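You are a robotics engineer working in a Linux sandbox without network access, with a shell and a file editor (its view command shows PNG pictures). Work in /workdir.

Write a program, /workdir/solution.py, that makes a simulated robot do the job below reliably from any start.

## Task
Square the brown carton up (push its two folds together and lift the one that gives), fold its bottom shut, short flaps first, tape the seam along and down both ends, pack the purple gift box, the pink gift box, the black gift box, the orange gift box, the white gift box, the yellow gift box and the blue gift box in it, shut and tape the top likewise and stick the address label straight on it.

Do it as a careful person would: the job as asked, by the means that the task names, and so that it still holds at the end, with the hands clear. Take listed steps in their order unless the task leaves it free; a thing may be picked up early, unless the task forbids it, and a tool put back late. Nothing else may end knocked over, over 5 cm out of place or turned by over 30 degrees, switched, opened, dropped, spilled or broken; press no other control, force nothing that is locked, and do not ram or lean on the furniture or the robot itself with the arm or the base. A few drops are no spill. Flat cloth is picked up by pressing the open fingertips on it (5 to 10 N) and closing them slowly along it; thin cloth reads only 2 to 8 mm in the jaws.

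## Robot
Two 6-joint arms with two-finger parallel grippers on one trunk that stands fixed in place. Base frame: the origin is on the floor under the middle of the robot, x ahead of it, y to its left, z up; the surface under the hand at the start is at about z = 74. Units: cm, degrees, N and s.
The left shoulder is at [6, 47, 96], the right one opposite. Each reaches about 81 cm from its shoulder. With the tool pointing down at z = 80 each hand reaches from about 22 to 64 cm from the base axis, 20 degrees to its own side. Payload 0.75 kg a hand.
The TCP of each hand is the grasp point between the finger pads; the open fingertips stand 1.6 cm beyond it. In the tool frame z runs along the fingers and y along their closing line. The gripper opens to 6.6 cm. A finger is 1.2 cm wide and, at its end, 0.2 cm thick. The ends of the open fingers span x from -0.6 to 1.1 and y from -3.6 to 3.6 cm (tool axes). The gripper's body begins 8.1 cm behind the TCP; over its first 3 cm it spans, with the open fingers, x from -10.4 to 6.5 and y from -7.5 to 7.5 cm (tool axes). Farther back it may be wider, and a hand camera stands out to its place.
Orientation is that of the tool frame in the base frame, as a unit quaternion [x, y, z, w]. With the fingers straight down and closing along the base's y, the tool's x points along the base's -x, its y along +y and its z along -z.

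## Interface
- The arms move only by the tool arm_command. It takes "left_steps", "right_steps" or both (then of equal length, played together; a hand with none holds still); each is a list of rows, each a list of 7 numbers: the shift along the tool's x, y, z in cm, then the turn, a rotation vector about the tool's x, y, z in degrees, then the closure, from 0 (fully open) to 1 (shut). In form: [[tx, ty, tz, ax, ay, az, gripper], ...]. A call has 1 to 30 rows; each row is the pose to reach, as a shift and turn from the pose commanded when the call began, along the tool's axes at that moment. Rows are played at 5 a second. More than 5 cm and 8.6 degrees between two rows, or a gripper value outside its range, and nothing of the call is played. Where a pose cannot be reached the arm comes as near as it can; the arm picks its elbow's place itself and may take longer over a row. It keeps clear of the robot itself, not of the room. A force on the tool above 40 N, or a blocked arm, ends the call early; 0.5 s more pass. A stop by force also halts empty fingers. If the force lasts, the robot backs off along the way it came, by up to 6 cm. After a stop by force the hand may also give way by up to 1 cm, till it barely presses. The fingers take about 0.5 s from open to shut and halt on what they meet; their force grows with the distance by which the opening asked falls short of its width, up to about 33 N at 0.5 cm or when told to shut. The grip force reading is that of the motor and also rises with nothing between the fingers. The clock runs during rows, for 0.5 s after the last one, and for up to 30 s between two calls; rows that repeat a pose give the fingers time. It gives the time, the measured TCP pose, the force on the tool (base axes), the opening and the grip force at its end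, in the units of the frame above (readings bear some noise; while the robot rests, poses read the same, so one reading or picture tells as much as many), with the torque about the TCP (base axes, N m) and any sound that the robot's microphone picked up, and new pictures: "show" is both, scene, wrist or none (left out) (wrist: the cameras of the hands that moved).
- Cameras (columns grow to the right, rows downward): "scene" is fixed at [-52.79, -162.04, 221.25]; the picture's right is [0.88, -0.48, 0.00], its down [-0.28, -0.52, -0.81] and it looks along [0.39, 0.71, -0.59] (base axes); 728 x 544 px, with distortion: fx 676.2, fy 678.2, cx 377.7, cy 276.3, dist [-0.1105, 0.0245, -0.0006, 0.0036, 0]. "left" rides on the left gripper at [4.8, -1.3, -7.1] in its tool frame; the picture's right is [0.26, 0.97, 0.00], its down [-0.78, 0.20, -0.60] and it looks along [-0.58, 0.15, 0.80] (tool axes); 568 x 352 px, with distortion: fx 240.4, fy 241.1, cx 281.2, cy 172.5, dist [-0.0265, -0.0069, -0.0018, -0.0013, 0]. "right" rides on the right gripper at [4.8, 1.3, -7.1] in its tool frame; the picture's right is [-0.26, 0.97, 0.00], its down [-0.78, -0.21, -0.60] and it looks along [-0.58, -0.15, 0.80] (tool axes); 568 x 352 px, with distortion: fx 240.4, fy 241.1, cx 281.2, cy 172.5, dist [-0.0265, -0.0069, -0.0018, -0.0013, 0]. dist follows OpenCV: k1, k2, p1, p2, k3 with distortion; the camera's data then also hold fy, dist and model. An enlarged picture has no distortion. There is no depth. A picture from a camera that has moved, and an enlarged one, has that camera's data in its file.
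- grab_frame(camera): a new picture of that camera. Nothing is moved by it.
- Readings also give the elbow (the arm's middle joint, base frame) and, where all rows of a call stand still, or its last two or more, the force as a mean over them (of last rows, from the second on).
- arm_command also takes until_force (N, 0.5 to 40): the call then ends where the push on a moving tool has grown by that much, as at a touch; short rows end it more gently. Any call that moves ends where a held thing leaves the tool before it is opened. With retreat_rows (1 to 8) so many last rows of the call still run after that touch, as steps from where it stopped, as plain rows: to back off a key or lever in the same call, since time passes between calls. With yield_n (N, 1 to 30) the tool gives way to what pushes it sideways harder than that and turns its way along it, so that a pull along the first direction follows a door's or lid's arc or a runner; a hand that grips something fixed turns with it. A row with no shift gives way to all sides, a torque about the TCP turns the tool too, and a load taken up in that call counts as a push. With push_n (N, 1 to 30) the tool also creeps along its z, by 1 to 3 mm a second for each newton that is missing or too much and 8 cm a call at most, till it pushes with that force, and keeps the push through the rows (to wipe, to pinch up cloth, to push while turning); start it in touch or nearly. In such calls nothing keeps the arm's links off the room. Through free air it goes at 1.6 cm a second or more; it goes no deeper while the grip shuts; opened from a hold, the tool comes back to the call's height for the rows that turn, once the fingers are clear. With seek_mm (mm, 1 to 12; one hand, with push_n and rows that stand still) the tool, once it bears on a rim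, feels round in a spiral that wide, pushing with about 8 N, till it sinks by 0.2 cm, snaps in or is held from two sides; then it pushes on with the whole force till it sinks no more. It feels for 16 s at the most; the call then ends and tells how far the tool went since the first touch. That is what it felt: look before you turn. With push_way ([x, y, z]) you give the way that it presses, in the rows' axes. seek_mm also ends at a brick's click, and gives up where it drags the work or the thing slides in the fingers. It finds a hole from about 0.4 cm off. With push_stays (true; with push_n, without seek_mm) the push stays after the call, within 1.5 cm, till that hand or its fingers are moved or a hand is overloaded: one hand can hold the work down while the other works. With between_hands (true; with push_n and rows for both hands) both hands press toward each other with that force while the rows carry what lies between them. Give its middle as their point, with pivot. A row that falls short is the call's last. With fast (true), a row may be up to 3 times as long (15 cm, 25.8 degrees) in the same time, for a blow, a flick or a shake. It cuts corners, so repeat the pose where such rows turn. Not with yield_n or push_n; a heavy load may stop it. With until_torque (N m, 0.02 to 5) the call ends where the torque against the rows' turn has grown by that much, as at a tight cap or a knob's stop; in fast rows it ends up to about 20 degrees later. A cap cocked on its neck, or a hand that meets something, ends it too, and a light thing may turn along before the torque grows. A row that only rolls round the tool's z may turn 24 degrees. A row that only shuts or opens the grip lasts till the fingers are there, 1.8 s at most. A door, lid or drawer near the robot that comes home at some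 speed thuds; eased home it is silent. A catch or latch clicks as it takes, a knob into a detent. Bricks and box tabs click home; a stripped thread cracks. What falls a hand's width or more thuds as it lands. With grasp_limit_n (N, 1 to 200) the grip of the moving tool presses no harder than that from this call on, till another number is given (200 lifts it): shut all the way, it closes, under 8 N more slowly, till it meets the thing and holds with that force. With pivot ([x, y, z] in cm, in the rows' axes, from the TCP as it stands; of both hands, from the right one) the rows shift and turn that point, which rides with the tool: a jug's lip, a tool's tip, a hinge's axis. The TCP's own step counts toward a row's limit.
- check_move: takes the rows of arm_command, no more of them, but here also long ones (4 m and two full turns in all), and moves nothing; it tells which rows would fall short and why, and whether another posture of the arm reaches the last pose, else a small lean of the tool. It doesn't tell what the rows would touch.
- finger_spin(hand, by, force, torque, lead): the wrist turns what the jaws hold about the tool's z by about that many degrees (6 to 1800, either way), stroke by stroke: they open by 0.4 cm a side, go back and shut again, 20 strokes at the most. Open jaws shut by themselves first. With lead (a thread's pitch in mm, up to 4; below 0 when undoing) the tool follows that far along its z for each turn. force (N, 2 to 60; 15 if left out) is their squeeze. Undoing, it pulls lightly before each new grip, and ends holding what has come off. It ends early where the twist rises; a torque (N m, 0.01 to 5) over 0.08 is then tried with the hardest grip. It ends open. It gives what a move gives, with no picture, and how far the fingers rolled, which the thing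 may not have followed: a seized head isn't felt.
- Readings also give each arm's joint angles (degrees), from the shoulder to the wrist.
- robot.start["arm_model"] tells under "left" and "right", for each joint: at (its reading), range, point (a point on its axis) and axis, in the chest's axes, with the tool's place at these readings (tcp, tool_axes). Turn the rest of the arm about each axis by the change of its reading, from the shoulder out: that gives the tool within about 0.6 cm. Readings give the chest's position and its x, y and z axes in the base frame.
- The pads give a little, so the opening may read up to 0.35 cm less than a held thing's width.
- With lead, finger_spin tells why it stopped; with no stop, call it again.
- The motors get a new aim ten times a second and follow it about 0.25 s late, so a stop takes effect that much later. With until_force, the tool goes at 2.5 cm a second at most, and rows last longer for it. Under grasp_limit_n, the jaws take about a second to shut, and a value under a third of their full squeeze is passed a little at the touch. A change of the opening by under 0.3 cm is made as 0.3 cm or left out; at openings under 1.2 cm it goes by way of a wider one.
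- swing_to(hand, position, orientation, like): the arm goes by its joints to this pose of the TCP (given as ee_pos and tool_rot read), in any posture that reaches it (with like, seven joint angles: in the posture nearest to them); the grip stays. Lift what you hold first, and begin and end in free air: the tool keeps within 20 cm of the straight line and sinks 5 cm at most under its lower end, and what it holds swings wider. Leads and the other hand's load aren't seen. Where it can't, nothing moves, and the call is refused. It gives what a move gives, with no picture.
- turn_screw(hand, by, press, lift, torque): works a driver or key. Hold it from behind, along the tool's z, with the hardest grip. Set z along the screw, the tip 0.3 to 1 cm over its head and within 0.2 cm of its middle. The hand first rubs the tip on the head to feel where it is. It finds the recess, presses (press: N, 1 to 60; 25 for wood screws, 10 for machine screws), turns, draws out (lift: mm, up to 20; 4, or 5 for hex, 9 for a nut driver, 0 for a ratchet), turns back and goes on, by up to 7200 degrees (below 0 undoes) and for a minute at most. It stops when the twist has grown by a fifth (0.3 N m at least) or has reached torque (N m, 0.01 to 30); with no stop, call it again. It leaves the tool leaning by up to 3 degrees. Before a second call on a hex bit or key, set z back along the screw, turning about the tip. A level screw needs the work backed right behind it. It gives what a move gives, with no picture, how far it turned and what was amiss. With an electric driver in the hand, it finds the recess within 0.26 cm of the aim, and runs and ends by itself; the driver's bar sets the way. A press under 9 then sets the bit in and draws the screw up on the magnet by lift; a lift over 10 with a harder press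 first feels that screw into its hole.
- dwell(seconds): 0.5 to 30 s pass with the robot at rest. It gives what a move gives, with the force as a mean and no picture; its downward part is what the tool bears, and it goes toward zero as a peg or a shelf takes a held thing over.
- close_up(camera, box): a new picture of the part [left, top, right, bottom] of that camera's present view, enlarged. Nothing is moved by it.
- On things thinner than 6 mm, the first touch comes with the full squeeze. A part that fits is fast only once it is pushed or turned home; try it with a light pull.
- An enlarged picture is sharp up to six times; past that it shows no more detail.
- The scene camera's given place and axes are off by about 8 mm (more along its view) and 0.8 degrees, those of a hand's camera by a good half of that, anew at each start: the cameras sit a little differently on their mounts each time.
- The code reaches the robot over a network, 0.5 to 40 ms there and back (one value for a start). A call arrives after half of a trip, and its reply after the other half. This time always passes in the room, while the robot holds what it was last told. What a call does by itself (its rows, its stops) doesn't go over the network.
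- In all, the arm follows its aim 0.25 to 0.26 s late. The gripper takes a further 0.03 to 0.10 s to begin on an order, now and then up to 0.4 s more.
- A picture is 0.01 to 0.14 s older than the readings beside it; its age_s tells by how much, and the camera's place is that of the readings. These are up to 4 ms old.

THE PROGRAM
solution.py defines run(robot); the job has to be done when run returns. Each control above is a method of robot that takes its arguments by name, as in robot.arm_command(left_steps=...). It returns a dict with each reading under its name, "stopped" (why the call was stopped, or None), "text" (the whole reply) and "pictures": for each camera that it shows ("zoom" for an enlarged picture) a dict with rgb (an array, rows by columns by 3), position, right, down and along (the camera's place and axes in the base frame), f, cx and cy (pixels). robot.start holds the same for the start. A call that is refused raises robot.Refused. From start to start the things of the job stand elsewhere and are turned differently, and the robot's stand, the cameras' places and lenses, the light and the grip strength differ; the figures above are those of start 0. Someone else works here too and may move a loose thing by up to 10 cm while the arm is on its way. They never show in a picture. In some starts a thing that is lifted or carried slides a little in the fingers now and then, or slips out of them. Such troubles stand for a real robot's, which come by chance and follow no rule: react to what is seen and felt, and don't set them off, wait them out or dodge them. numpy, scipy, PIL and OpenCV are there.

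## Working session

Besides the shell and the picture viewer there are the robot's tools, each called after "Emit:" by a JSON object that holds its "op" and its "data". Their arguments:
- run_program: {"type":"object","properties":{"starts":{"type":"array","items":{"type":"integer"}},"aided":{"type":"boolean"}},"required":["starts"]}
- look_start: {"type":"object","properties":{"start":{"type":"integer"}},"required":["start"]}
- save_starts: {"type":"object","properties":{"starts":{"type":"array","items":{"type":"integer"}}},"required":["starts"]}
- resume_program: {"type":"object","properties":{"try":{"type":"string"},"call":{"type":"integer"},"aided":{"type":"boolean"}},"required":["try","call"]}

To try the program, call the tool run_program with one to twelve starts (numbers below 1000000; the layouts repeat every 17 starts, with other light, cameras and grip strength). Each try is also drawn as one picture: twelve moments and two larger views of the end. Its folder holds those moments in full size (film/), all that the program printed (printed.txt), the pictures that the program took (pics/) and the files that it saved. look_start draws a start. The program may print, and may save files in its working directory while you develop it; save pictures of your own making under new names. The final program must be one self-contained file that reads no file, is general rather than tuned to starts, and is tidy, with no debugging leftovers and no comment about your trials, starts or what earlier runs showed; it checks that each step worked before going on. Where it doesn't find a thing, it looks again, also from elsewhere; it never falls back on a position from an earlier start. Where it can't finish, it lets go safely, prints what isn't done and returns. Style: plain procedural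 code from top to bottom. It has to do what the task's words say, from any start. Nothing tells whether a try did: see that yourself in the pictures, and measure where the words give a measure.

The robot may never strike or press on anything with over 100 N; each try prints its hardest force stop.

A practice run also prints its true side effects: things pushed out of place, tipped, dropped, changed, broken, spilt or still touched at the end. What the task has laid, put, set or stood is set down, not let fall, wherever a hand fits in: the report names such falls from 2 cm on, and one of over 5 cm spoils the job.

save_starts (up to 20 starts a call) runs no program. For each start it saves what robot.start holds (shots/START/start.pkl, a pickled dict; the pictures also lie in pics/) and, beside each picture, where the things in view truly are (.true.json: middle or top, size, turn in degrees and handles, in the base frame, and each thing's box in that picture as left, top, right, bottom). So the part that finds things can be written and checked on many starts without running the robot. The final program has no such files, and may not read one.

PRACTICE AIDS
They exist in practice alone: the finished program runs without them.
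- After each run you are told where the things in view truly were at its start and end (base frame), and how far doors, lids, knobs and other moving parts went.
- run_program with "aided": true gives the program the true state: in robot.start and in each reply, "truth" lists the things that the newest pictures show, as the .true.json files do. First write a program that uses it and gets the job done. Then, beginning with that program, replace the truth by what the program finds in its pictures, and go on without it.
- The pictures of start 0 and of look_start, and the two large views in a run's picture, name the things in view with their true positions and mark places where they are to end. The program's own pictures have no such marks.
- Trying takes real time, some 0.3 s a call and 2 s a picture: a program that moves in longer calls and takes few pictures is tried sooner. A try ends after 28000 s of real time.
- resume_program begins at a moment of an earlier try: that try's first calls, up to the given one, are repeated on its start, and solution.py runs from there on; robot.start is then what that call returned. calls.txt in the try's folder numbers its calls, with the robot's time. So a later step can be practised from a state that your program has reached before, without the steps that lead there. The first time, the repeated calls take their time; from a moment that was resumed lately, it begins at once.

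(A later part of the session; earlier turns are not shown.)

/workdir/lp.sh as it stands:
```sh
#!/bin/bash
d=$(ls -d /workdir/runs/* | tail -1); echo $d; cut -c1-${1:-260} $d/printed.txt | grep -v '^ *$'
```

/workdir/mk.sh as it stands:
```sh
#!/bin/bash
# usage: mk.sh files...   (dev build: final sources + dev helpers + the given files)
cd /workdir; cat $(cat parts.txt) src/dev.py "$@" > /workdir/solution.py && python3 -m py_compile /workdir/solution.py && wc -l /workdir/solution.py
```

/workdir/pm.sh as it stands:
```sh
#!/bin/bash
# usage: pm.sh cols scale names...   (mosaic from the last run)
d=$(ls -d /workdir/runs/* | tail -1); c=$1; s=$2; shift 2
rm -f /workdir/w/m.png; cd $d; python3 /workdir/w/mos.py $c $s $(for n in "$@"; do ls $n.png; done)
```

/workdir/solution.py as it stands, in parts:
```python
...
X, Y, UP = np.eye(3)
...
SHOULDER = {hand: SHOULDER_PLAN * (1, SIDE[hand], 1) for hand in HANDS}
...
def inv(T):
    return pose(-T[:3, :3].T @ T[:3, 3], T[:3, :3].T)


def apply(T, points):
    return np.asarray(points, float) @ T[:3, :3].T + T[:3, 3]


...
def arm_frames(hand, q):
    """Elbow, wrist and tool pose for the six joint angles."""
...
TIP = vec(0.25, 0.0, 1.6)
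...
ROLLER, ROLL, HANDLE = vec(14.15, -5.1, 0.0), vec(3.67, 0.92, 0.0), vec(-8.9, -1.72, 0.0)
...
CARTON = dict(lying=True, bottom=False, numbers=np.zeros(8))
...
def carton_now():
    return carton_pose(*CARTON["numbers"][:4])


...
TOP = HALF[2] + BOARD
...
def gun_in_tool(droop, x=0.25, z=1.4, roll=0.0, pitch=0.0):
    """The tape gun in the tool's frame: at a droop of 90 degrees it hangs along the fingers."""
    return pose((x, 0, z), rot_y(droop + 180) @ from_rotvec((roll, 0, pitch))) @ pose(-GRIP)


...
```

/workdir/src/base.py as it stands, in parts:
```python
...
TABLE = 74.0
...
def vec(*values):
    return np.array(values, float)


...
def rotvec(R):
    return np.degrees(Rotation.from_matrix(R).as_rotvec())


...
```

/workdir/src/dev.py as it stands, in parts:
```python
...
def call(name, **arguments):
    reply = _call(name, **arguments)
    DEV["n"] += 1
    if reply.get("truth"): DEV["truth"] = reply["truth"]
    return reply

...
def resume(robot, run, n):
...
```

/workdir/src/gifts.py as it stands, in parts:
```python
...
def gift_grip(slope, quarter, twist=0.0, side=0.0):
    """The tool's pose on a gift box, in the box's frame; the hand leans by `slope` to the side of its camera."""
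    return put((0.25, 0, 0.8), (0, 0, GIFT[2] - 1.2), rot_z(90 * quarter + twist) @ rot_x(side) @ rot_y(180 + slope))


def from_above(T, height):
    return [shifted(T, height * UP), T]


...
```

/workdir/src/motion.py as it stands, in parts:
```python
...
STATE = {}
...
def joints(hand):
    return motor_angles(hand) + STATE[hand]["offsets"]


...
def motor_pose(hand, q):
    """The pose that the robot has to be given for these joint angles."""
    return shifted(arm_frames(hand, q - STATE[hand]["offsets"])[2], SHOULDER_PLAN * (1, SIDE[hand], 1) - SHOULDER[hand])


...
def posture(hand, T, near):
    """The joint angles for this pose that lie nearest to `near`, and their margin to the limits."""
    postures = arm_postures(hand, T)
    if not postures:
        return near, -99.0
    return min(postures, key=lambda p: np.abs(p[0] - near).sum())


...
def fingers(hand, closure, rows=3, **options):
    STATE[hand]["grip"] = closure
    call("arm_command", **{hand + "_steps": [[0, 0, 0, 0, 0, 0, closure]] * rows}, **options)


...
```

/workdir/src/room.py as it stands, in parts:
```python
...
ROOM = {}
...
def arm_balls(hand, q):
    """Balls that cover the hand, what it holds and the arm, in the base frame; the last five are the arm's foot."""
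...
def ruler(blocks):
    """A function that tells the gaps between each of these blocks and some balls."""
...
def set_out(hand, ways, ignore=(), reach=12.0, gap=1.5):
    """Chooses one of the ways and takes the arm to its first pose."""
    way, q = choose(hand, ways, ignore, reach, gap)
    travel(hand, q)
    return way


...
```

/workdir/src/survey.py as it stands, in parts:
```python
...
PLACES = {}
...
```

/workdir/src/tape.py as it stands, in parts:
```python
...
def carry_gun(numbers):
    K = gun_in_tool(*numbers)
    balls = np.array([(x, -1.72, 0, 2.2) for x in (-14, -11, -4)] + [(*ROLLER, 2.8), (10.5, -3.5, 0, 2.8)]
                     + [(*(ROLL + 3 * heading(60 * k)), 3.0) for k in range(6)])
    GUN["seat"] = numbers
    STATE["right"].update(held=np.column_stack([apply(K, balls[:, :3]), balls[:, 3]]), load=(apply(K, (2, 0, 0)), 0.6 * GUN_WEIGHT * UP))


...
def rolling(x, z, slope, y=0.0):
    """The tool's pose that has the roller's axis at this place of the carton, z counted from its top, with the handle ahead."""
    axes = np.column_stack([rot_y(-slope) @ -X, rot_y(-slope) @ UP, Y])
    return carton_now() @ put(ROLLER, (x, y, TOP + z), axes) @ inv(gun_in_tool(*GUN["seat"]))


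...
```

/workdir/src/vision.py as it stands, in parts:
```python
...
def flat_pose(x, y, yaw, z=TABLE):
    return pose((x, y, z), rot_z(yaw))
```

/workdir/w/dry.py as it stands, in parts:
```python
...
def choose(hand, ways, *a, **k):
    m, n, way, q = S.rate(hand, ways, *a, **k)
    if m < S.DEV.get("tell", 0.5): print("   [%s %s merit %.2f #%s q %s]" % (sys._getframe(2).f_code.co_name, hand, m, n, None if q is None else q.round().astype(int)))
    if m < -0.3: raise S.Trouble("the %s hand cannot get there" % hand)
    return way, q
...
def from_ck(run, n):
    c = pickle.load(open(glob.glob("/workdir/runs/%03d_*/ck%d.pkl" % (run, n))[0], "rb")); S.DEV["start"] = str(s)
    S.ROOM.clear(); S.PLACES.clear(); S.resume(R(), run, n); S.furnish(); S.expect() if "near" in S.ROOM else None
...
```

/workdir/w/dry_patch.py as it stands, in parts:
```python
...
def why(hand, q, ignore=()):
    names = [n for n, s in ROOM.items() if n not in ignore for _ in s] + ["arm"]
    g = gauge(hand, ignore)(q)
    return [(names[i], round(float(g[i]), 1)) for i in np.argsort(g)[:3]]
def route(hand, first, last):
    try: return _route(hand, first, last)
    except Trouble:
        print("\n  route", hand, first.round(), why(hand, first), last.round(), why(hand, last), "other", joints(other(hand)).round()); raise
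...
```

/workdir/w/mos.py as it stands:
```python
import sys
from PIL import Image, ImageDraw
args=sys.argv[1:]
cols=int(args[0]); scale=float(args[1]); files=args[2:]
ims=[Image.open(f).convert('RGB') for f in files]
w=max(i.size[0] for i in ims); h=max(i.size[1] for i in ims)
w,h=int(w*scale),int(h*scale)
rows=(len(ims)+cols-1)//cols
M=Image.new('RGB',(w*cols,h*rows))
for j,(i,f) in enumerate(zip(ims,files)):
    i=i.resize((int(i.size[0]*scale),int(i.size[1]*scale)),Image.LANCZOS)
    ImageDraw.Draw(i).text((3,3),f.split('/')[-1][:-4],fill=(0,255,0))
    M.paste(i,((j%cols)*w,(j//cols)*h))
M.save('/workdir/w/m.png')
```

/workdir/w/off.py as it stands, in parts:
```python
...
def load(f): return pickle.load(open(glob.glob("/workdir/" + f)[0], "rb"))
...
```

```bash
cd /workdir; ./lp.sh 200; grep -v '^ *$' runs/091_start2/printed.txt | sed -n 10,18p | cut -c1-200; ./pm.sh 3 0.5 $(ls runs/095_start2/z*.png | tail -6 | xargs -n1 basename | sed 's/.png//')
```

```text
/workdir/runs/095_start2
gun [143.6   0.6   0.5  -0.   -1.1] 0.54
142 cmd [-12.5   3.   82. ] read [-12.4   0.4   2.4] L [ 0.4 -0.3  2. ] (array([-1.2, -0.3]), -51.0) (118.0, 88)
glance [ 36.2  -1.8 -51.5   2.5  91.3  90.6 105.3 104.3] 0.75
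146 cmd [-9.5 -0.6 78.  -0.6] read [-9.6  0.4  1.9] L [ 0.4 -0.3  2. ] (array([-0.9, -0.7]), -51.0) (113.0, 86)
148 cmd [-11.2   0.2  78.   -0.6] read [-10.9   0.5   1.9] L [ 0.4 -0.3  2. ] (array([-0.9, -0.7]), -51.0) (115.0, 86)
150 cmd [-9.3  0.2 78.  -0.6] read [-10.1   0.1   1.9] L [ 0.4 -0.3  2. ] (array([-0.9, -0.8]), -51.0) (116.0, 86)
153 cmd [-9.  -0.6 78.  -0.6] read [-9.1  0.5  1.9] L [ 0.2 -0.  -0. ] (array([-0.9, -0.7]), -51.0) (114.0, 86)
155 cmd [-8.9  0.2 78.  -0.6] read [-8.9 -0.1  1.9] L [ 0.2 -0.  -0. ] (array([-0.9, -0.7]), -51.0) (117.0, 87)
157 cmd [-6.   0.2 78.  -0.6] read [-6.8  0.2  1.9] L [ 0.2  0.  -0.1] (array([-0.9, -0.7]), -51.0) (117.0, 87)
159 cmd [-0.2  0.2 78.  -0.6] read [-1.   0.2  2. ] L [ 0.2  0.  -0. ] (array([-0.9, -0.7]), -51.0) (116.0, 87)
161 cmd [ 4.8  0.3 78.  -0.6] read [3.9 0.2 1.9] L [ 0.2 -0.  -0. ] (array([-0.9, -0.7]), -51.0) (117.0, 87)
163 cmd [ 9.8  0.2 78.  -0.6] read [9.  0.3 1.9] L [ 0.2  0.1 -0.1] (array([-0.9, -0.7]), -51.0) (115.0, 86)
165 cmd [12.3  0.2 78.  -0.6] read [11.6  0.4  1.9] L [ 0.2  0.1 -0.1] (array([-0.9, -0.7]), -51.0) (114.0, 86)
167 cmd [12  3 78] read [11.8  0.5  3.4] L [ 0.2  0.1 -0.1] (array([-0.9, -0.7]), -51.0) (120.0, 88)
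CHECKPOINT 167
== 3 crease_short_flaps t=187 CHECKPOINT 115
== 4 fold_long_flaps t=209 CHECKPOINT 124
gun [142.3   0.6   0.6   0.   -1. ] 0.51
glance [ 36.4  -1.6 -51.6   2.3  91.3  90.8 105.4 106.3] 0.71
glance [ 37.9  -4.1 -42.1   1.2  91.3  92.5 105.2 106.2] 0.18
TROUBLE 152 the left arm met something on its way ['whole', 'tape_shut', 'tape_seam', 'tape_right_end', 'set_out', 'travel', 'glide']
CHECKPOINT 152
```

View /workdir/w/m.png

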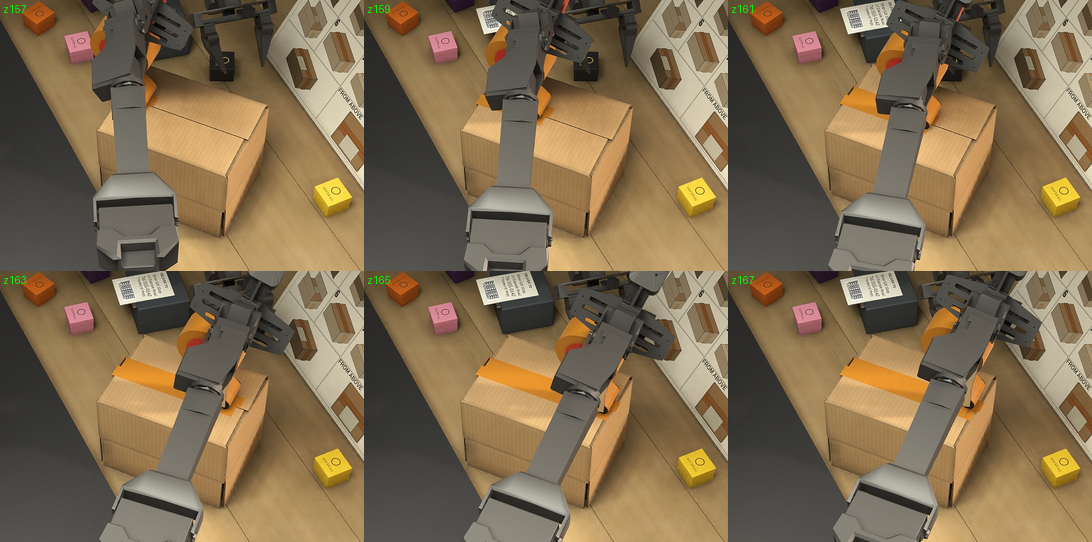

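```bash
cd /workdir; for s in 2 3; do python3 - <<E
import pickle,glob
for f in sorted(glob.glob('runs/091_start$s/[zlrS]1[3-5]*.pkl'),key=lambda f:f[-7:]):
    c=pickle.load(open(f,'rb')); t=c['truth']; t=t['things'] if isinstance(t,dict) else t
    print(f[-8:], [(x['top'],x['yaw']) for x in t if x['name']=='brown carton inside'], end='; ')
print()
E
done; sed -n '138,153p' runs/091_start2/calls.txt | tr '\n' ';'; python3 w/mos.py 3 0.6 runs/091_start2/[lz]14[89].png runs/091_start2/[lz]15[01].png runs/091_start3/[lz]14[89].png runs/091_start3/[lz]15[01].png 2>&1 | tail -1; ls runs/091_start[23]/[lz]1[45]*.png
```

```text
r135.pkl [([35.1, -1.5, 92.1], -51.0)]; l136.pkl [([35.1, -1.5, 92.1], -51.0)]; z137.pkl [([35.1, -1.5, 92.1], -51.0)]; l142.pkl [([35.3, -1.4, 92.1], -51.0)]; z143.pkl [([35.3, -1.4, 92.1], -51.0)]; l149.pkl [([41.8, 3.8, 92.1], -39.0)]; z150.pkl [([41.8, 3.8, 92.1], -39.0)]; 
r134.pkl [([36.5, -0.6, 92.1], -51.0)]; l135.pkl [([36.5, -0.6, 92.1], -51.0)]; z136.pkl [([36.5, -0.6, 92.1], -51.0)]; l141.pkl [([36.7, -0.5, 92.1], -51.0)]; z142.pkl [([36.7, -0.5, 92.1], -51.0)]; l148.pkl [([43.4, 4.9, 92.1], -38.0)]; z149.pkl [([43.4, 4.9, 92.1], -38.0)]; 
138 230.9 s swing_to;139 232.2 s swing_to;140 233.3 s swing_to;141 239.1 s arm_command;142 239.1 s grab_frame;143 239.2 s close_up;144 242.8 s arm_command;145 244.3 s arm_command;146 247.3 s arm_command;147 253.8 s arm_command;148 254.5 s arm_command;149 254.5 s grab_frame;150 254.7 s close_up;151 257.1 s swing_to;152 259.0 s swing_to;153 259.0 s grab_frame;FileNotFoundError: [Errno 2] No such file or directory: 'runs/091_start3/[lz]15[01].png'
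runs/091_start2/l142.png
runs/091_start2/l149.png
runs/091_start2/z143.png
runs/091_start2/z150.png
runs/091_start3/l141.png
runs/091_start3/l148.png
runs/091_start3/z142.png
runs/091_start3/z149.png
```

```bash
cd /workdir; cat $(cat parts.txt) > /tmp/now.py; diff runs/091_start2/solution.py /tmp/now.py | grep -v "^<" | head -70 | cut -c1-200; diff runs/091_start2/solution.py /tmp/now.py | grep "^<" | head -24 | cut -c1-200
```

```text
1454c1454
---
>         right = set_out("right", [pusher_way(F, along, flip, angle, 100) for flip in (1, -1)], (*ignore, "left"), gap=1.0)
1463,1464c1463,1467
---
>         for _ in range(5):
>             if lag("right")[2] < 1.2:
>                 move(right=shifted(goal("right"), F[:3, :3] @ (-0.3, 0, -1.0)), cm=0.7)
>         call("dwell", seconds=15)
>         move(right=[shifted(right[-1], F[:3, :3] @ shift) for shift in ((0, 0, 0), (4, 0, 1.5), (10, 0, 5), (10, 0, 9))], cm=1.5)
1466,1467c1469,1470
---
>         expect(place=(*apply(F, (5, 0, 0))[:2], CARTON["numbers"][2]), shear=0.0)
>         inspect(7.0, [dict(CARTON, numbers=numbers) for numbers in varied(CARTON["numbers"], 3, (20, 40, 88))], shear=(-20, 88))
1598,1599c1601,1602
---
>         ways = {hand: [short_way(hand + "hand", roll, 170) for roll in (-58, 58)] for hand in HANDS}
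>         left, right = set_out_both(ways, SHELL)
2044,2189d2046
<         right = set_out("right", [pusher_way(F, along, flip, angle, 100 + 4 * attempt) for flip in (1, -1)], (*ignore, "left"), gap=1.0)
<         call("dwell", seconds=20)
<         move(right=[shifted(goal("right"), F[:3, :3] @ shift) for shift in ((4, 0, 1), (10, 0, 4), (10, 0, 9))])
<         expect(place=(*apply(F, (3, 0, 0))[:2], CARTON["numbers"][2]), shear=0.0)
<         inspect(reach=6.0, shear=(-20, 88))
<         ways = {hand: [short_way(hand + "hand", roll, 170) for roll in (58, -58, 122, -122)] for hand in HANDS}
<         left, right = set_out_both(ways, ("walls", "lefthand", "righthand"), gap=0.8)
< 
< 
< import pickle, os, glob, copy
< from PIL import Image
< np.set_printoptions(precision=2, suppress=True, linewidth=200)
< DEV = dict(n=0, log=[])
< _call = call
< 
< def call(name, **arguments):
<     reply = _call(name, **arguments)
<     DEV["n"] += 1
<     if reply.get("truth"): DEV["truth"] = reply["truth"]
<     return reply
< 
< _move = move
< def move(*a, **k):
<     ok = _move(*a, **k)
```

```bash
cd /workdir; cat src/gifts.py src/pack.py
```

```text
# ---------------------------------------------------------------- gift boxes

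GIFT_SQUEEZE = 12
SLOPES = (0, -15, 15, -30, 30, -42, -52)


def lying_about(but=()):
    """The solids of the things on the table, which may hide something."""
    return solids_at({name: place for name, place in PLACES.items() if name not in but}) + ROOM["stand"]


def find_again(hand, name, views):
    """Finds a thing where it was or near there; failing that it looks from elsewhere. Tells how far it has moved."""
    was = PLACES[name]
    for reach, style in ((2.0, None), (13, None), (13, (0, 10, 0)), (25, (70, 30, 60)), (70, (-70, 30, -60))):
        if style:
            views = views + [peek(hand, vec(*was[:2], TABLE + 2), *style, distance=33), zoom(vec(*was[:2], TABLE), reach + 5)]
        if name in GIFTS:
            near = [gift for gift in GIFTS if gift in PLACES and np.hypot(*(PLACES[gift] - was)[:2]) < reach + 3]
            found = find_gifts(views, near, lying_about(but=near), was, reach)
        else:
            found = {name: find(views, name, lying_about(but=[name]), was, reach)}
        if found.get(name) is not None:
            for thing, place in found.items():
                note(thing, place)
            return np.hypot(*(PLACES[name] - was)[:2])
    raise Trouble("the %s is not to be found" % title(name))


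def title(name):
    return name + " gift box" if name in GIFTS else dict(gun="tape gun", feeder="label feeder").get(name, name)


def gift_grip(slope, quarter, twist=0.0, side=0.0):
    """The tool's pose on a gift box, in the box's frame; the hand leans by `slope` to the side of its camera."""
    return put((0.25, 0, 0.8), (0, 0, GIFT[2] - 1.2), rot_z(90 * quarter + twist) @ rot_x(side) @ rot_y(180 + slope))


def from_above(T, height):
    return [shifted(T, height * UP), T]


def grasp_ways(name, slope):
    B = flat_pose(*PLACES[name])
    return [from_above(B @ gift_grip(slope, quarter, twist, side), 7)
            for twist, side in ((0, 0), (14, 0), (-14, 0), (0, 10), (0, -10), (14, 10), (-14, -10), (14, -10), (-14, 10)) for quarter in range(4)]


def held_gift(hand, expected):
    """The pose of the gift box in the tool's frame, as the hand's camera shows it; None if the hand holds none."""
    if not 3.2 < opening(hand) < 5.6:
        return None
    T, view = at(hand), look(hand)
    held = lambda x: pose((x[0], 0, x[1])) @ expected @ pose((0, 0, 0), turn(expected[1, :3], x[2]))
    numbers, _, share = fit_edges([view], lambda x: [block(T @ held(x), GIFT * (-0.5, -0.5, 0), GIFT * (0.5, 0.5, 1))],
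                                  (0, 0, 0), (0.6, 0.5, 6), (20, 12, 7, 4, 3))
    return held(numbers) if share > 0.25 else expected


def take_gift(hand, name, slope):
    """Picks the gift box up, and gives its pose in the tool's frame."""
    for attempt in range(6):
        fingers(hand, 0.0)
        set_out(hand, grasp_ways(name, slope), [name], gap=0.8)
        if find_again(hand, name, [look(hand)]) > 2.0:
            continue
        way = min(grasp_ways(name, slope), key=lambda way: np.linalg.norm(rotvec(goal(hand)[:3, :3].T @ way[0][:3, :3])))
        B = flat_pose(*PLACES[name])
        if move(**{hand: [shifted(way[1], 3 * UP), way[1]]}, cm=1.5) and lag(hand)[2] < 0.9:
            fingers(hand, 1.0, 5, grasp_limit_n=GIFT_SQUEEZE)
            if 3.2 < opening(hand) < 5.6:
                quarter = round(np.degrees(np.arctan2(-(inv(B) @ way[1])[0, 1], (inv(B) @ way[1])[1, 1])) / 90)
                K = inv(gift_grip(slope, quarter))
                STATE[hand]["held"] = np.array([(*apply(K, (x, y, z)), 1.2) for x in (-1.5, 1.5) for y in (-1.5, 1.5) for z in (1.1, 2.7)])
                move(**{hand: shifted(way[1], 7 * UP)})
                K = held_gift(hand, K)
                if K is not None:
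                    del PLACES[name], ROOM[name]
                    return K
        let_go(hand, 0.0)
    raise Trouble("could not pick up the %s" % title(name))


def let_go(hand, closure, rise=8.0):
    fingers(hand, closure)
    STATE[hand].update(held=np.zeros((0, 4)), load=None)
    move(**{hand: shifted(goal(hand), rise * UP)}, cm=2.0)


def ways_down(hand, B):
    return [from_above(shifted(B, UP), 6)]


def setting_ways(hand, K, B, approach):
    """The tool's ways to set a gift box down at B, whichever side comes first; `approach` gives the box's, to 1 cm above."""
    return [[P @ pose((0, 0, 0), rot_z(90 * quarter)) @ inv(K) for P in way] for way in approach(hand, B) for quarter in range(4)]


def set_gift(hand, K, B, approach):
    """Sets the held gift box down at this pose. Tells if it stayed in the hand till then."""
    merit, number, way, q = rate(hand, setting_ways(hand, K, B, approach), reach=8, gap=0.8)
    if merit < -1.2:
        raise Trouble("the %s hand cannot set the gift box down" % hand)
    travel(hand, q)
    seen = held_gift(hand, K)
    if seen is not None:
        way = [T @ K @ inv(seen) for T in way]
        if move(**{hand: way}, cm=1.5):
            T = shifted(way[-1], -lag(hand).clip(-0.5, 0.5) * (1, 1, 0))
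            move(**{hand: shifted(T, -1.35 * UP)}, cm=0.6)
        seen = seen if opening(hand) > 3.2 else None
        let_go(hand, 0.1, 3.5)
        move(**{hand: [T for T in way[::-1] if T[2, 3] > goal(hand)[2, 3]]})
    STATE[hand]["held"] = np.zeros((0, 4))
    return seen is not None


def free_spots(hand, name, busy):
    """Places on the table that are free and handy for this hand, the nearest first."""
    spots = PLAN[::8, ::8].reshape(-1, 3) + TABLE * UP
    room = ruler(blocks_but((name, "table")) + busy)(np.column_stack([spots + 6 * UP, np.full(len(spots), 3.0)])).min(0)
    out = np.linalg.norm((spots - SHOULDER[hand])[:, :2], axis=1)
    good = (room > 4.5) & (spots[:, 0] > STATE["edge"] + 5) & (out > 26) & (out < 56) & (np.abs(spots[:, 1]) < 53)
    cost = np.linalg.norm(spots[:, :2] - PLACES[name][:2], axis=1) + 3 * np.maximum(out - 46, 0) - 3 * np.minimum(room, 7)
    return spots[good][np.argsort(cost[good])]


def move_aside(name, busy):
    """Puts a gift box on a free and handy place, off these blocks."""
    hand = HANDS[int(PLACES[name][1] < -0.8)]
    fingers(hand, 0.0)
    slope = max(SLOPES, key=lambda slope: min(rate(hand, grasp_ways(name, slope), [name], gap=0.8)[0], 0.6) - abs(slope) / 500)
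    places = [vec(*spot_[:2], bearing_of(spot_ - SHOULDER[hand])) for spot_ in free_spots(hand, name, busy)[:30]]
    merit, number = rate(hand, [from_above(flat_pose(*place) @ gift_grip(slope, quarter), 7) for place in places for quarter in range(4)], [name])[:2]
    if merit < 0:
        raise Trouble("there is no room for the %s" % title(name))
    set_gift(hand, take_gift(hand, name, slope), flat_pose(*places[number // 4]), ways_down)
    note(name, places[number // 4])
    find_again(hand, name, [look(hand)])


# ---------------------------------------------------------------- packing

# Places in the carton, and the layer. They leave room for the right short flap to swing down.
BERTHS = ((-4.6, 3.2, 0), (-4.6, -3.2, 0), (2.0, 3.2, 0), (2.0, -3.2, 0), (-5.2, 3.2, 1), (-5.2, -3.2, 1), (0.4, 0.0, 1))
FLOOR = 3 * BOARD - HALF[2]


def splay_ways(flap):
    """A shut hand bends a long flap outward from inside."""
    ways = []
    for slope, slant, flip in [(slope, slant, flip) for slope in (8, 14) for slant in (0, 0.2, 0.35) for flip in (1, -1)]:
        axes = tool_axes(lean(inward(flap), slope) + slant * inward("lefthand"), flip * inward("lefthand"))
        way = [put(TIP, place, axes) for place in on_flap(flap, np.linspace(22, -85, 12), 6.5, -3.0, -1)]
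        ways.append([shifted(way[0], 5 * UP)] + way + [shifted(way[-1], 13 * UP)])
    return ways


def splay_long_flaps():
    """Bends both long flaps outward at once, to make room for the hands."""
    for hand in HANDS:
        fingers(hand, 1.0)
    left, right = set_out_both(dict(left=splay_ways("far"), right=splay_ways("near")), ("walls", "near", "far"), gap=0.8)
    move(left[1:-1], right[1:-1], cm=1.0)
    call("dwell", seconds=4)
    move(left[-1], right[-1])
    expect(near=-42, far=-42)
    inspect(near=(-70, 10), far=(-70, 10))


def ways_in(hand, B):
    """A gift box's ways from over the open carton to B. It leans toward the shoulder, and slides to the left at the last."""
    C = carton_now()
    axis, beside = np.cross(UP, SHOULDER[hand] - C[:3, 3]), B[:3, 3] + 1.5 * C[:3, 0]
    places = [C[:3, 3] + 14.5 * UP, vec(*(0.6 * beside + 0.4 * C[:3, 3])[:2], C[2, 3] + 6), beside + 4.8 * UP, beside + UP, B[:3, 3] + UP]
    return [[pose(place + 0.05 * tilt * UP, turn(axis, tilt) @ B[:3, :3]) for place, tilt in zip(places, (last + more, last + more / 3, last + more / 5, last, last))]
            for last in (0, 4, 8, 12) for more in (10, 22)]


def berth_pose(name):
    x, y, layer = BERTHS[GIFTS.index(name)]
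    return carton_now() @ pose((x, y, FLOOR + layer * GIFT[2]))


def packing_grip(name):
    """The hand and the slope that suit both the gift box's place and its berth best, after their merit."""
    hand = HANDS[int(PLACES[name][1] < -0.8)]
    fingers(hand, 0.2)
    stand_aside(other(hand), carton_now()[None, :3, 3])
    setting = lambda slope: rate(hand, setting_ways(hand, inv(gift_grip(slope, 0)), berth_pose(name), ways_in), reach=8, gap=0.8)[0]
    merits = [(min(rate(hand, grasp_ways(name, slope), [name], gap=0.8)[0], 0.5) + min(setting(slope), 0.3) - abs(slope) / 300, hand, slope) for slope in SLOPES[:5]]
    return max(merits)


def pack(name):
    for attempt in range(4):
        merit, hand, slope = packing_grip(name)
        if merit < 0:
            move_aside(name, [])
            merit, hand, slope = packing_grip(name)
        place = PLACES[name]
        if set_gift(hand, take_gift(hand, name, slope), berth_pose(name), ways_in):
            ROOM[name] = [block(berth_pose(name), GIFT * (-0.5, -0.5, 0), GIFT * (0.5, 0.5, 1))]
            return
        print("LOST", name)
        note(name, place)
        find_again(hand, name, [look(hand)])
    raise Trouble("could not pack the %s" % title(name))


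def pack_all():
    splay_long_flaps()
    for name in GIFTS:
        pack(name)
    for name in GIFTS:
        del ROOM[name]
    inspect()
```

```bash
cd /workdir; sed -n '2044,2189p' runs/091_start2/solution.py > /tmp/dev91.py; diff /tmp/dev91.py src/dev.py | cut -c1-200; sed -n '125,150p' runs/091_start2/calls.txt | tr '\n' ';'; echo;  sed -n '125,168p' runs/095_start2/calls.txt | tr '\n' ';'; python3 w/mos.py 2 0.6 runs/091_start2/z143.png runs/091_start2/z150.png
```

```text
144,146d143
< 
< def trial(robot):
<     whole(robot)
125 210.7 s arm_command;126 213.3 s swing_to;127 214.4 s swing_to;128 214.4 s grab_frame;129 214.5 s close_up;130 216.6 s arm_command;131 218.5 s arm_command;132 222.7 s arm_command;133 224.8 s arm_command;134 226.5 s arm_command;135 226.5 s grab_frame;136 226.6 s grab_frame;137 226.8 s close_up;138 230.9 s swing_to;139 232.2 s swing_to;140 233.3 s swing_to;141 239.1 s arm_command;142 239.1 s grab_frame;143 239.2 s close_up;144 242.8 s arm_command;145 244.3 s arm_command;146 247.3 s arm_command;147 253.8 s arm_command;148 254.5 s arm_command;149 254.5 s grab_frame;150 254.7 s close_up;
125 210.7 s arm_command;126 213.3 s swing_to;127 214.4 s swing_to;128 214.4 s grab_frame;129 214.6 s close_up;130 216.8 s arm_command;131 218.8 s arm_command;132 222.9 s arm_command;133 225.0 s arm_command;134 226.7 s arm_command;135 226.7 s grab_frame;136 226.9 s grab_frame;137 227.0 s close_up;138 231.9 s swing_to;139 233.1 s swing_to;140 234.3 s swing_to;141 240.0 s arm_command;142 240.0 s close_up;143 240.3 s grab_frame;144 240.5 s close_up;145 244.1 s arm_command;146 244.1 s close_up;147 245.5 s arm_command;148 245.5 s close_up;149 246.9 s arm_command;150 246.9 s close_up;151 248.7 s arm_command;152 251.4 s arm_command;153 251.4 s close_up;154 252.7 s arm_command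;155 252.7 s close_up;156 254.4 s arm_command;157 254.4 s close_up;158 257.0 s arm_command;159 257.0 s close_up;160 259.4 s arm_command;161 259.4 s close_up;162 261.8 s arm_command;163 261.8 s close_up;164 263.6 s arm_command;165 263.6 s close_up;166 265.4 s arm_command;167 265.4 s close_up;
```

View /workdir/w/m.png

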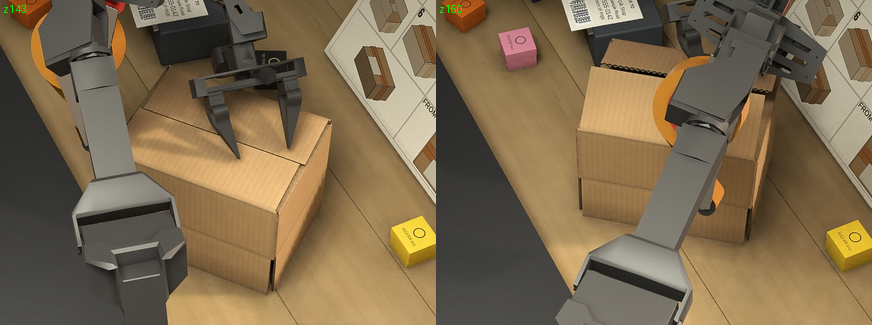

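```bash
cd /workdir; cat > /tmp/c.py <<'E'
import sys,pickle; sys.path.insert(0,'/workdir')
from solution import *
for s,ck,lo in ((2,152,140),(3,None,139)):
    import glob
    f=sorted(glob.glob('runs/091_start%d/ck*.pkl'%s),key=lambda f:int(f.split('ck')[-1][:-4]))[-1]
    c=pickle.load(open(f,'rb')); SHOULDER.update(c['cal']['shoulder']); CARTON.update(c['cal']['carton']); seat=c['cal']['gun']['seat']; K=gun_in_tool(*seat); C=inv(carton_now())
    for h,q,aim,now,slack,F,M,n,load in pickle.load(open('runs/091_start%d/log.pkl'%s,'rb')):
        if lo<=n<=lo+9: print(s,n,h, apply(C@arm_frames(h,q)[2]@K,ROLLER).round(1)-TOP*UP, apply(C@arm_frames(h,now)[2]@K,ROLLER).round(1)-TOP*UP, np.round(F), q.round())
E
python3 /tmp/c.py
```

```text
2 141 right [-12.2   -0.8    2.97] [-12.2   -0.3    2.78] [ 1.  6. -5.] [ 75.  20.  53. -26.  61.  43.]
2 144 right [-9.5  -0.6  -0.62] [-9.6  -0.2  -0.52] [4. 9. 1.] [ 69.  12.  72. -23.  47.  45.]
2 145 left [22.3  -2.3   7.88] [22.3  -2.4   8.18] [-11.   6.   0.] [ 33.  46.  48.  47.  72. 101.]
2 146 right [-9.   -0.6  -0.62] [-9.   -0.3  -0.82] [ 4. 10. -1.] [ 69.  12.  73. -23.  46.  45.]
2 148 right [12.    0.    2.97] [12.    0.6   2.88] [-1.  1. -8.] [39.  2. 78. 11. 47.  3.]
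3 140 right [-12.2   -0.6    2.97] [-12.1   -0.     2.88] [ 2.  7. -3.] [ 76.  20.  52. -28.  61.  43.]
3 143 right [-9.5  -0.6  -0.62] [-9.5  -0.2  -0.82] [4. 9. 0.] [ 70.  12.  72. -26.  47.  47.]
3 144 left [22.8  -2.9   8.18] [22.6  -3.1   8.58] [-11.   6.  -1.] [ 33.  45.  50.  47.  71. 100.]
3 145 right [-9.   -0.6  -0.62] [-9.   -0.1  -0.92] [ 3. 10. -0.] [ 70.  11.  72. -25.  47.  47.]
3 147 right [12.    0.    2.97] [12.    0.5   2.78] [ 1.  2. -7.] [40.  1. 78.  9. 46.  4.]
```

```bash
cd /workdir; python3 w/mos.py 3 0.55 runs/091_start2/z137.png runs/091_start2/z143.png runs/091_start2/l142.png runs/095_start2/z137.png runs/095_start2/z144.png runs/095_start2/l143.png; for f in 091_start2/z137 091_start2/z143 091_start2/z150 095_start2/z137 095_start2/z144 091_start3/z136 091_start3/z142 091_start3/z149; do python3 - <<E
import pickle,sys; sys.path.insert(0,'/workdir')
from solution import *
c=pickle.load(open('runs/$f.pkl','rb')); t=c['truth']; t=t['things'] if isinstance(t,dict) else t
SHOULDER.update(c['cal']['shoulder']); q=c['q']['right']+c['cal']['offsets']['right']; T=arm_frames('right',q)[2]
print('$f', c['w']['right'], q.round(), [(apply(inv(T),x['centre']).round(1),x['yaw'],x['tilt']) for x in t if 'gun' in x['name']])
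E
done
```

```text
091_start2/z137 2.16 [ 29.  -5. 120. -47.  30.  63.] [(array([7.6, 2.2, 5.1]), -172.0, 93)]
091_start2/z143 2.16 [ 75.  21.  52. -26.  60.  42.] [(array([8.9, 2.5, 1.4]), -156.0, 118)]
091_start2/z150 2.16 [39.  3. 78. 11. 46.  3.] [(array([9. , 2.6, 1.5]), -164.0, 117)]
095_start2/z137 2.16 [ 29.  -5. 120. -47.  30.  63.] [(array([7.7, 2.1, 4.9]), -171.0, 94)]
095_start2/z144 2.16 [ 75.  20.  54. -28.  58.  44.] [(array([7.4, 2.7, 5.1]), 118.0, 88)]
091_start3/z136 2.17 [ 26. -10. 125. -45.  27.  59.] [(array([6.9, 2.1, 6.2]), -169.0, 96)]
091_start3/z142 2.17 [ 76.  21.  51. -29.  60.  43.] [(array([8.8, 1.8, 2.5]), -153.0, 117)]
091_start3/z149 2.17 [40.  2. 79.  9. 45.  4.] [(array([8.7, 1.8, 2.6]), -162.0, 116)]
```

View /workdir/w/m.png

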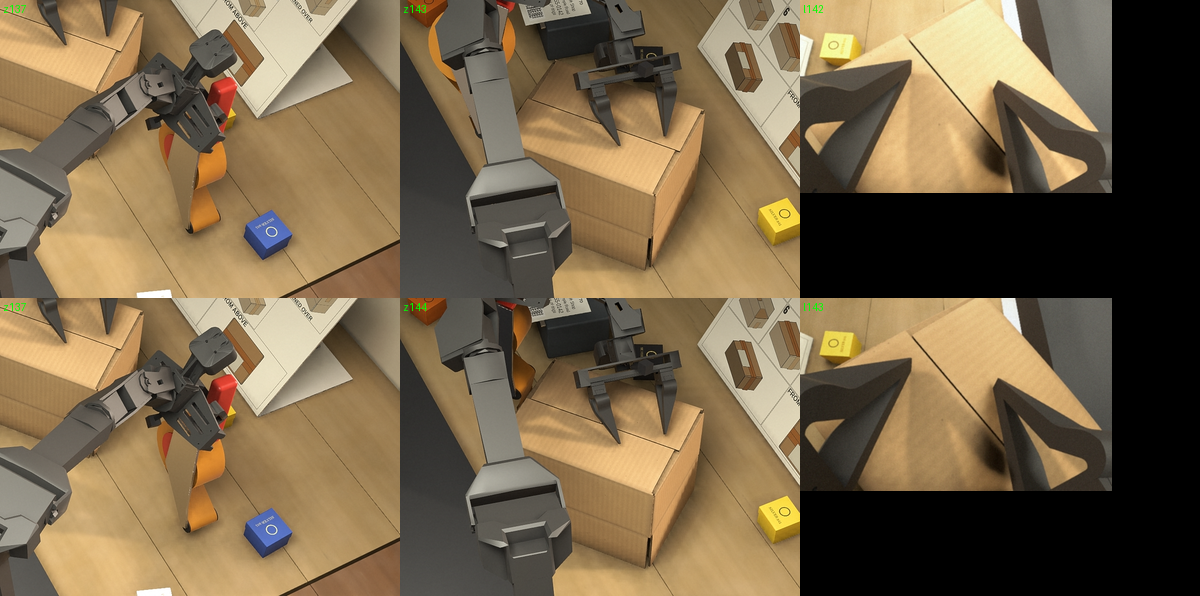

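```bash
cd /workdir; grep -n "ROLLER\b.*=\|^ROLL" src/shapes.py; sed -n '/def gun_solids/,/^$/p' src/shapes.py; cat > /tmp/c.py <<'E'
from_ck(91, {2:124,3:123}[int(sys.argv[-1])])
del ROOM["gun"]; STATE["right"]["grip"]=1.0
for q0,seat in {2:[((29,-5,120,-47,30,63),(142.3,.6,.6,0,-1.)),((29,-5,120,-47,30,63),(143.6,.6,.5,0,-1.1))],3:[((26,-10,125,-45,27,59),(143.8,1.1,1.6,-.3,-.2))]}[int(sys.argv[-1])]:
    carry_gun(vec(*seat)); q0=vec(*q0); STATE["right"]["q"]=q0
    way,q=choose("right",[[rolling(-16,-4.8,88)]],gap=1.0); st=[q0]+route("right",q0,q); print([x.round() for x in st])
    C=inv(carton_now())
    for a,b in zip(st,st[1:]):
        print([(why("right",x)[0], tuple((apply(C@arm_frames("right",x)[2]@gun_in_tool(*seat),ROLLER)-TOP*UP).round().astype(int).tolist())) for x in np.linspace(a,b,7)[1:]])
E
./mk.sh >/dev/null; for s in 2 3; do OMP_NUM_THREADS=1 python3 w/dry.py 'exec(open("/tmp/c.py").read())' $s; done
```

```text
6:ROLLER, ROLL, HANDLE = vec(14.15, -5.1, 0.0), vec(3.67, 0.92, 0.0), vec(-8.9, -1.72, 0.0)
def gun_solids(T):
    """The tape gun about its middle: x from the handle to the roller, z along the roll's axis, away from the side plate."""
    angles = np.radians(np.arange(16) // 4 * 90 + np.tile((10, 35, 55, 80), 4))
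    ring = np.column_stack([np.cos(angles), np.sin(angles)])
    handle = prism(T @ pose(HANDLE, np.roll(np.eye(3), 1, 0)), 0.7 * ring + np.sign(ring) * (0.45, 0.9), -6.35, 6.35)
    plate = prism(T, [(-3.8, -3.1), (9.6, -4.55), (9.6, -1.5), (3.7, 2.6), (-3.8, 2.25)], -2.9, -2.65)
    return [handle, drum(T, ROLL, 5.4, -2.4, 2.4), drum(T, ROLL, 3.78, 2.3, 2.42), drum(T, ROLLER, 1.2, -2.6, 2.6, 16), plate]

start 2 [array([ 29.,  -5., 120., -47.,  30.,  63.]), array([ 78., -17.,  57., -53.,  39.,  42.]), array([ 80.,   4.,  64., -26.,  43.,  61.]), array([ 82.,  28.,  56., -37.,  58.,  53.])]
[(('walls', 6.3), (29, -5, -6)), (('arm', 5.1), (23, 1, 5)), (('arm', 7.5), (17, 5, 16)), (('arm', 7.5), (10, 6, 28)), (('arm', 7.5), (5, 3, 40)), (('arm', 7.5), (2, -1, 51))]
[(('arm', 7.5), (-4, 0, 46)), (('arm', 7.5), (-9, 1, 40)), (('arm', 7.5), (-14, 1, 35)), (('arm', 7.5), (-18, 0, 29)), (('arm', 4.9), (-22, -1, 24)), (('arm', 5.4), (-26, -3, 18))]
[(('arm', 5.3), (-25, -2, 14)), (('arm', 4.9), (-23, -1, 10)), (('arm', 4.4), (-22, 0, 6)), (('arm', 4.0), (-20, 0, 2)), (('walls', 2.9), (-18, 0, -1)), (('walls', 0.9), (-16, 0, -5))]
[array([ 29.,  -5., 120., -47.,  30.,  63.]), array([ 57.,  -2.,  44., -24.,  44.,  48.]), array([ 80.,   3.,  65., -27.,  42.,  62.]), array([ 82.,  27.,  57., -39.,  56.,  54.])]
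[(('walls', 7.3), (29, -6, -8)), (('arm', 7.2), (24, 1, 1)), (('arm', 7.5), (19, 6, 11)), (('arm', 7.5), (12, 9, 21)), (('arm', 7.5), (6, 9, 31)), (('arm', 7.5), (0, 7, 41))]
[(('arm', 7.5), (-5, 6, 37)), (('arm', 7.5), (-9, 6, 34)), (('arm', 7.2), (-14, 4, 30)), (('arm', 4.4), (-18, 2, 26)), (('arm', 3.6), (-22, 0, 22)), (('arm', 5.7), (-26, -3, 18))]
[(('arm', 5.6), (-25, -2, 14)), (('arm', 5.0), (-23, -1, 10)), (('arm', 4.5), (-22, -1, 6)), (('arm', 4.1), (-20, 0, 2)), (('walls', 2.9), (-18, 0, -2)), (('walls', 0.9), (-16, 0, -5))]
ok 124 calls 3s
start 3 [array([ 26., -10., 125., -45.,  27.,  59.]), array([ 79., -16.,  55., -54.,  39.,  42.]), array([ 80.,   2.,  65., -26.,  42.,  60.]), array([ 83.,  28.,  54., -39.,  58.,  53.])]
[(('arm', 7.5), (30, -8, -6)), (('arm', 7.1), (25, 0, 5)), (('arm', 7.5), (19, 4, 17)), (('arm', 7.5), (12, 5, 29)), (('arm', 7.5), (6, 3, 41)), (('arm', 7.5), (2, -1, 52))]
[(('arm', 7.5), (-3, 0, 47)), (('arm', 7.5), (-9, 1, 41)), (('arm', 7.5), (-13, 1, 35)), (('arm', 7.5), (-18, 0, 29)), (('arm', 5.0), (-21, -1, 24)), (('arm', 5.4), (-25, -3, 19))]
[(('arm', 5.2), (-24, -2, 14)), (('arm', 4.9), (-23, -1, 10)), (('arm', 4.4), (-21, 0, 6)), (('arm', 4.0), (-20, 0, 2)), (('walls', 2.8), (-18, 0, -1)), (('walls', 0.9), (-16, 0, -5))]
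ok 123 calls 1s
```

```bash
cd /workdir; cat > /tmp/c.py <<'E'
import sys,pickle,glob; sys.path.insert(0,'/workdir')
from solution import *
f=sorted(glob.glob('runs/091_start0/ck*.pkl'),key=lambda f:int(f.split('ck')[-1][:-4]))[-1]
c=pickle.load(open(f,'rb')); SHOULDER.update(c['cal']['shoulder']); print(f, c['cal']['places']['purple'])
k=0
for h,q,aim,now,slack,F,M,n,load in pickle.load(open('runs/091_start0/log.pkl','rb')):
    if n>238 and k<6: k+=1; print(n,h, apply(arm_frames(h,q)[2],TIP).round(1), apply(arm_frames(h,now)[2],TIP).round(1), np.round(F), q.round())
E
python3 /tmp/c.py; sed -n '240,256p' runs/091_start0/calls.txt | tr '\n' ';'; ls runs/091_start0/l2[45]*.png; python3 w/mos.py 2 0.7 $(ls runs/091_start0/l2[45]*.png | sed -n '1,2p')
```

```text
runs/091_start0/ck275.pkl [23.76 26.09 27.48]
243 left [23.6 25.9 75.8] [23.8 25.9 78.2] [-0. -2.  4.] [ 53.  13. 139.   0.  29. -99.]
245 left [23.6 25.9 83.8] [23.7 25.9 86.2] [-0. -0. -5.] [ 53.  -2. 135.   0.  47. -99.]
249 left [23.6 26.  75.8] [23.7 26.  78.5] [ 2. -1.  3.] [ 53.  13. 139.   0.  28. -99.]
251 left [23.6 26.  83.8] [23.6 25.8 86.1] [-0.  0. -4.] [ 53.  -2. 135.   0.  47. -99.]
255 left [23.5 26.  75.8] [23.5 26.2 78.5] [ 0. -1.  3.] [  53.   13.  139.    0.   28. -100.]
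257 left [23.5 26.  83.8] [23.7 26.  86.3] [ 0. -0. -5.] [  53.   -2.  135.    0.   47. -100.]
240 399.0 s arm_command;241 401.0 s swing_to;242 401.0 s grab_frame;243 402.4 s arm_command;244 403.6 s arm_command;245 404.9 s arm_command;246 406.0 s arm_command;247 406.9 s swing_to;248 406.9 s grab_frame;249 408.4 s arm_command;250 409.5 s arm_command;251 410.8 s arm_command;252 411.9 s arm_command;253 412.8 s swing_to;254 412.8 s grab_frame;255 414.3 s arm_command;256 415.4 s arm_command;runs/091_start0/l242.png
runs/091_start0/l248.png
runs/091_start0/l254.png
```

View /workdir/w/m.png

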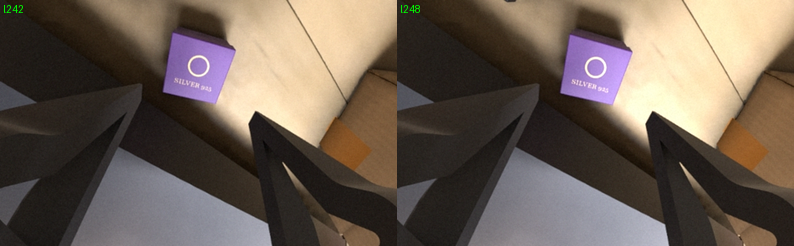

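```bash
cd /workdir; cat > w/e55.py <<'E'

def trial(robot):
    resume(robot, 91, 225); h = "left"; fingers(h, 0.0)
    B = flat_pose(*PLACES["purple"])
    set_out(h, [from_above(B @ gift_grip(0, k), 9) for k in range(4)], ["purple"], gap=0.8)
    def ok(T):
        r = inv(STATE[h]["aim"]) @ motor_pose(h, posture(h, T, joints(h))[0])
        return call("check_move", left_steps=[[*r[:3, 3].tolist(), *rotvec(r[:3, :3]).tolist(), 0]])
    r = ok(B @ gift_grip(0, 0)); print({k: v for k, v in r.items() if k != "pictures"})
    stand = ruler(ROOM["stand"])
    for x, y in ((23.7, 26), (22, 15), (26, 26), (22, 5)):
        for yaw in (0, 30, 90, 180, 270):
            out = []
            for z in (0, 1, 2, 3, 4, 6):
                T = flat_pose(x, y, yaw, TABLE + z) @ gift_grip(0, 0); q, m = posture(h, T, joints(h)); t = ok(T)["text"]
                g = stand(arm_balls(h, q)[:-8])
                out.append("%.1f/%d%s" % (g.min(), g.min(0).argmin(), "!" if "short" in t and "No row" not in t and "no row" not in t else ""))
            print(x, y, yaw, " ".join(out))
    r = call("arm_command", left_steps=[[0, 0, 3 * k, 0, 0, 0, 0] for k in (1, 2, 3)]); print({k: v for k, v in r.items() if k not in ("pictures", "truth")})
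E
./mk.sh w/e55.py
```

```text
2208 /workdir/solution.py
```

Emit:
{"op": "resume_program", "data": {"try": "091_start0", "call": 225}}

```text
start 0: the program ran to its end; ended at 372 s after 124 calls; force stops 0; side effects: none; picture: runs/096_start0/film.png
truly, at the start (base frame, cm): brown carton middle [34.0, 2.7, 74.2], turned -77.0 degrees; purple gift box middle [23.3, 26.1, 75.9], turned -62.0 degrees; brown carton inside top [29.6, 1.6, 82.8], turned -77.0 degrees; pink gift box middle [35.6, 21.8, 75.9], turned -55.0 degrees; black gift box middle [25.1, 36.5, 75.9], turned -173.0 degrees; orange gift box middle [33.1, 44.6, 75.9], turned 172.0 degrees; white gift box middle [57.9, -38.8, 75.9], turned 178.0 degrees; yellow gift box middle [51.6, -47.1, 75.9], turned 105.0 degrees; blue gift box middle [41.3, -46.8, 75.9], turned -99.0 degrees; address label middle [48.1, 31.1, 81.5], turned -94.0 degrees; brown carton left top flap middle [41.9, 8.1, 74.9], turned to 0.0 degrees (shut 90.0, open 0.0); label feeder middle [50.7, 30.8, 77.7], turned -94.0 degrees; brown carton left wall middle [33.2, 6.1, 74.9], turned to 2.0 degrees (shut 90.0, open 0.0); brown carton back wall middle [37.9, -13.9, 75.2], turned to 178.0 degrees (shut 90.0, open 0.0); brown carton front top flap middle [43.1, 4.8, 74.2], turned to 0.0 degrees (shut 90.0, open 0.0); brown carton back bottom flap middle [28.7, -16.0, 75.2], turned to 0.0 degrees (shut 90.0, open 0.0)
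truly, at the end (base frame, cm): brown carton middle [43.2, 3.1, 79.2], turned -50.0 degrees; purple gift box middle [23.3, 26.1, 75.9], turned -62.0 degrees; brown carton inside top [36.5, -2.5, 74.8], turned -50.0 degrees; pink gift box middle [45.5, 48.2, 75.9], turned -89.0 degrees; black gift box middle [25.1, 36.5, 75.9], turned -173.0 degrees; orange gift box middle [33.1, 44.6, 75.9], turned 172.0 degrees; white gift box middle [57.9, -38.8, 75.9], turned 178.0 degrees; yellow gift box middle [51.6, -47.1, 75.9], turned 105.0 degrees; blue gift box middle [41.3, -46.8, 75.9], turned -99.0 degrees; address label middle [48.1, 31.1, 81.5], turned -94.0 degrees; brown carton back top flap middle [30.3, -8.5, 88.6], turned to 0.8 degrees (shut 90.0, open 0.0); brown carton left wall middle [28.9, 6.6, 79.2], turned to 87.7 degrees (shut 90.0, open 0.0); brown carton left top flap middle [29.0, 6.5, 88.2], turned to 1.3 degrees (shut 90.0, open 0.0); brown carton right top flap middle [44.5, -12.0, 88.2], turned to 0.9 degrees (shut 90.0, open 0.0); brown carton back wall middle [30.3, -8.5, 79.2], turned to 92.3 degrees (shut 90.0, open 0.0); label feeder middle [50.7, 30.8, 77.7], turned -94.0 degrees
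truly, parts that move: brown carton left top flap turns from 90 (shut) to 0 (open) degrees: 0 at the start, 0 to 2 on the way, 1.3 at the end; brown carton left wall turns from 90 (shut) to 0 (open) degrees: 2 at the start, 2 to 135 on the way, 87.7 at the end; brown carton back wall turns from 90 (shut) to 0 (open) degrees: 178 at the start, 45 to 178 on the way, 92.3 at the end; brown carton front top flap turns from 90 (shut) to 0 (open) degrees: 0 at the start, -5 to 1.3 on the way, -0.5 at the end; brown carton back bottom flap turns from 90 (shut) to 0 (open) degrees: 0 at the start, -5.4 to 90.6 on the way, 90.4 at the end; brown carton right bottom flap turns from 90 (shut) to 0 (open) degrees: -0 at the start, -0 to 162.9 on the way, 99.9 at the end; brown carton back top flap turns from 90 (shut) to 0 (open) degrees: 0 at the start, -0.1 to 2.7 on the way, 0.8 at the end; brown carton left bottom flap turns from 90 (shut) to 0 (open) degrees: 0 at the start, 0 to 162.4 on the way, 98.7 at the end
```

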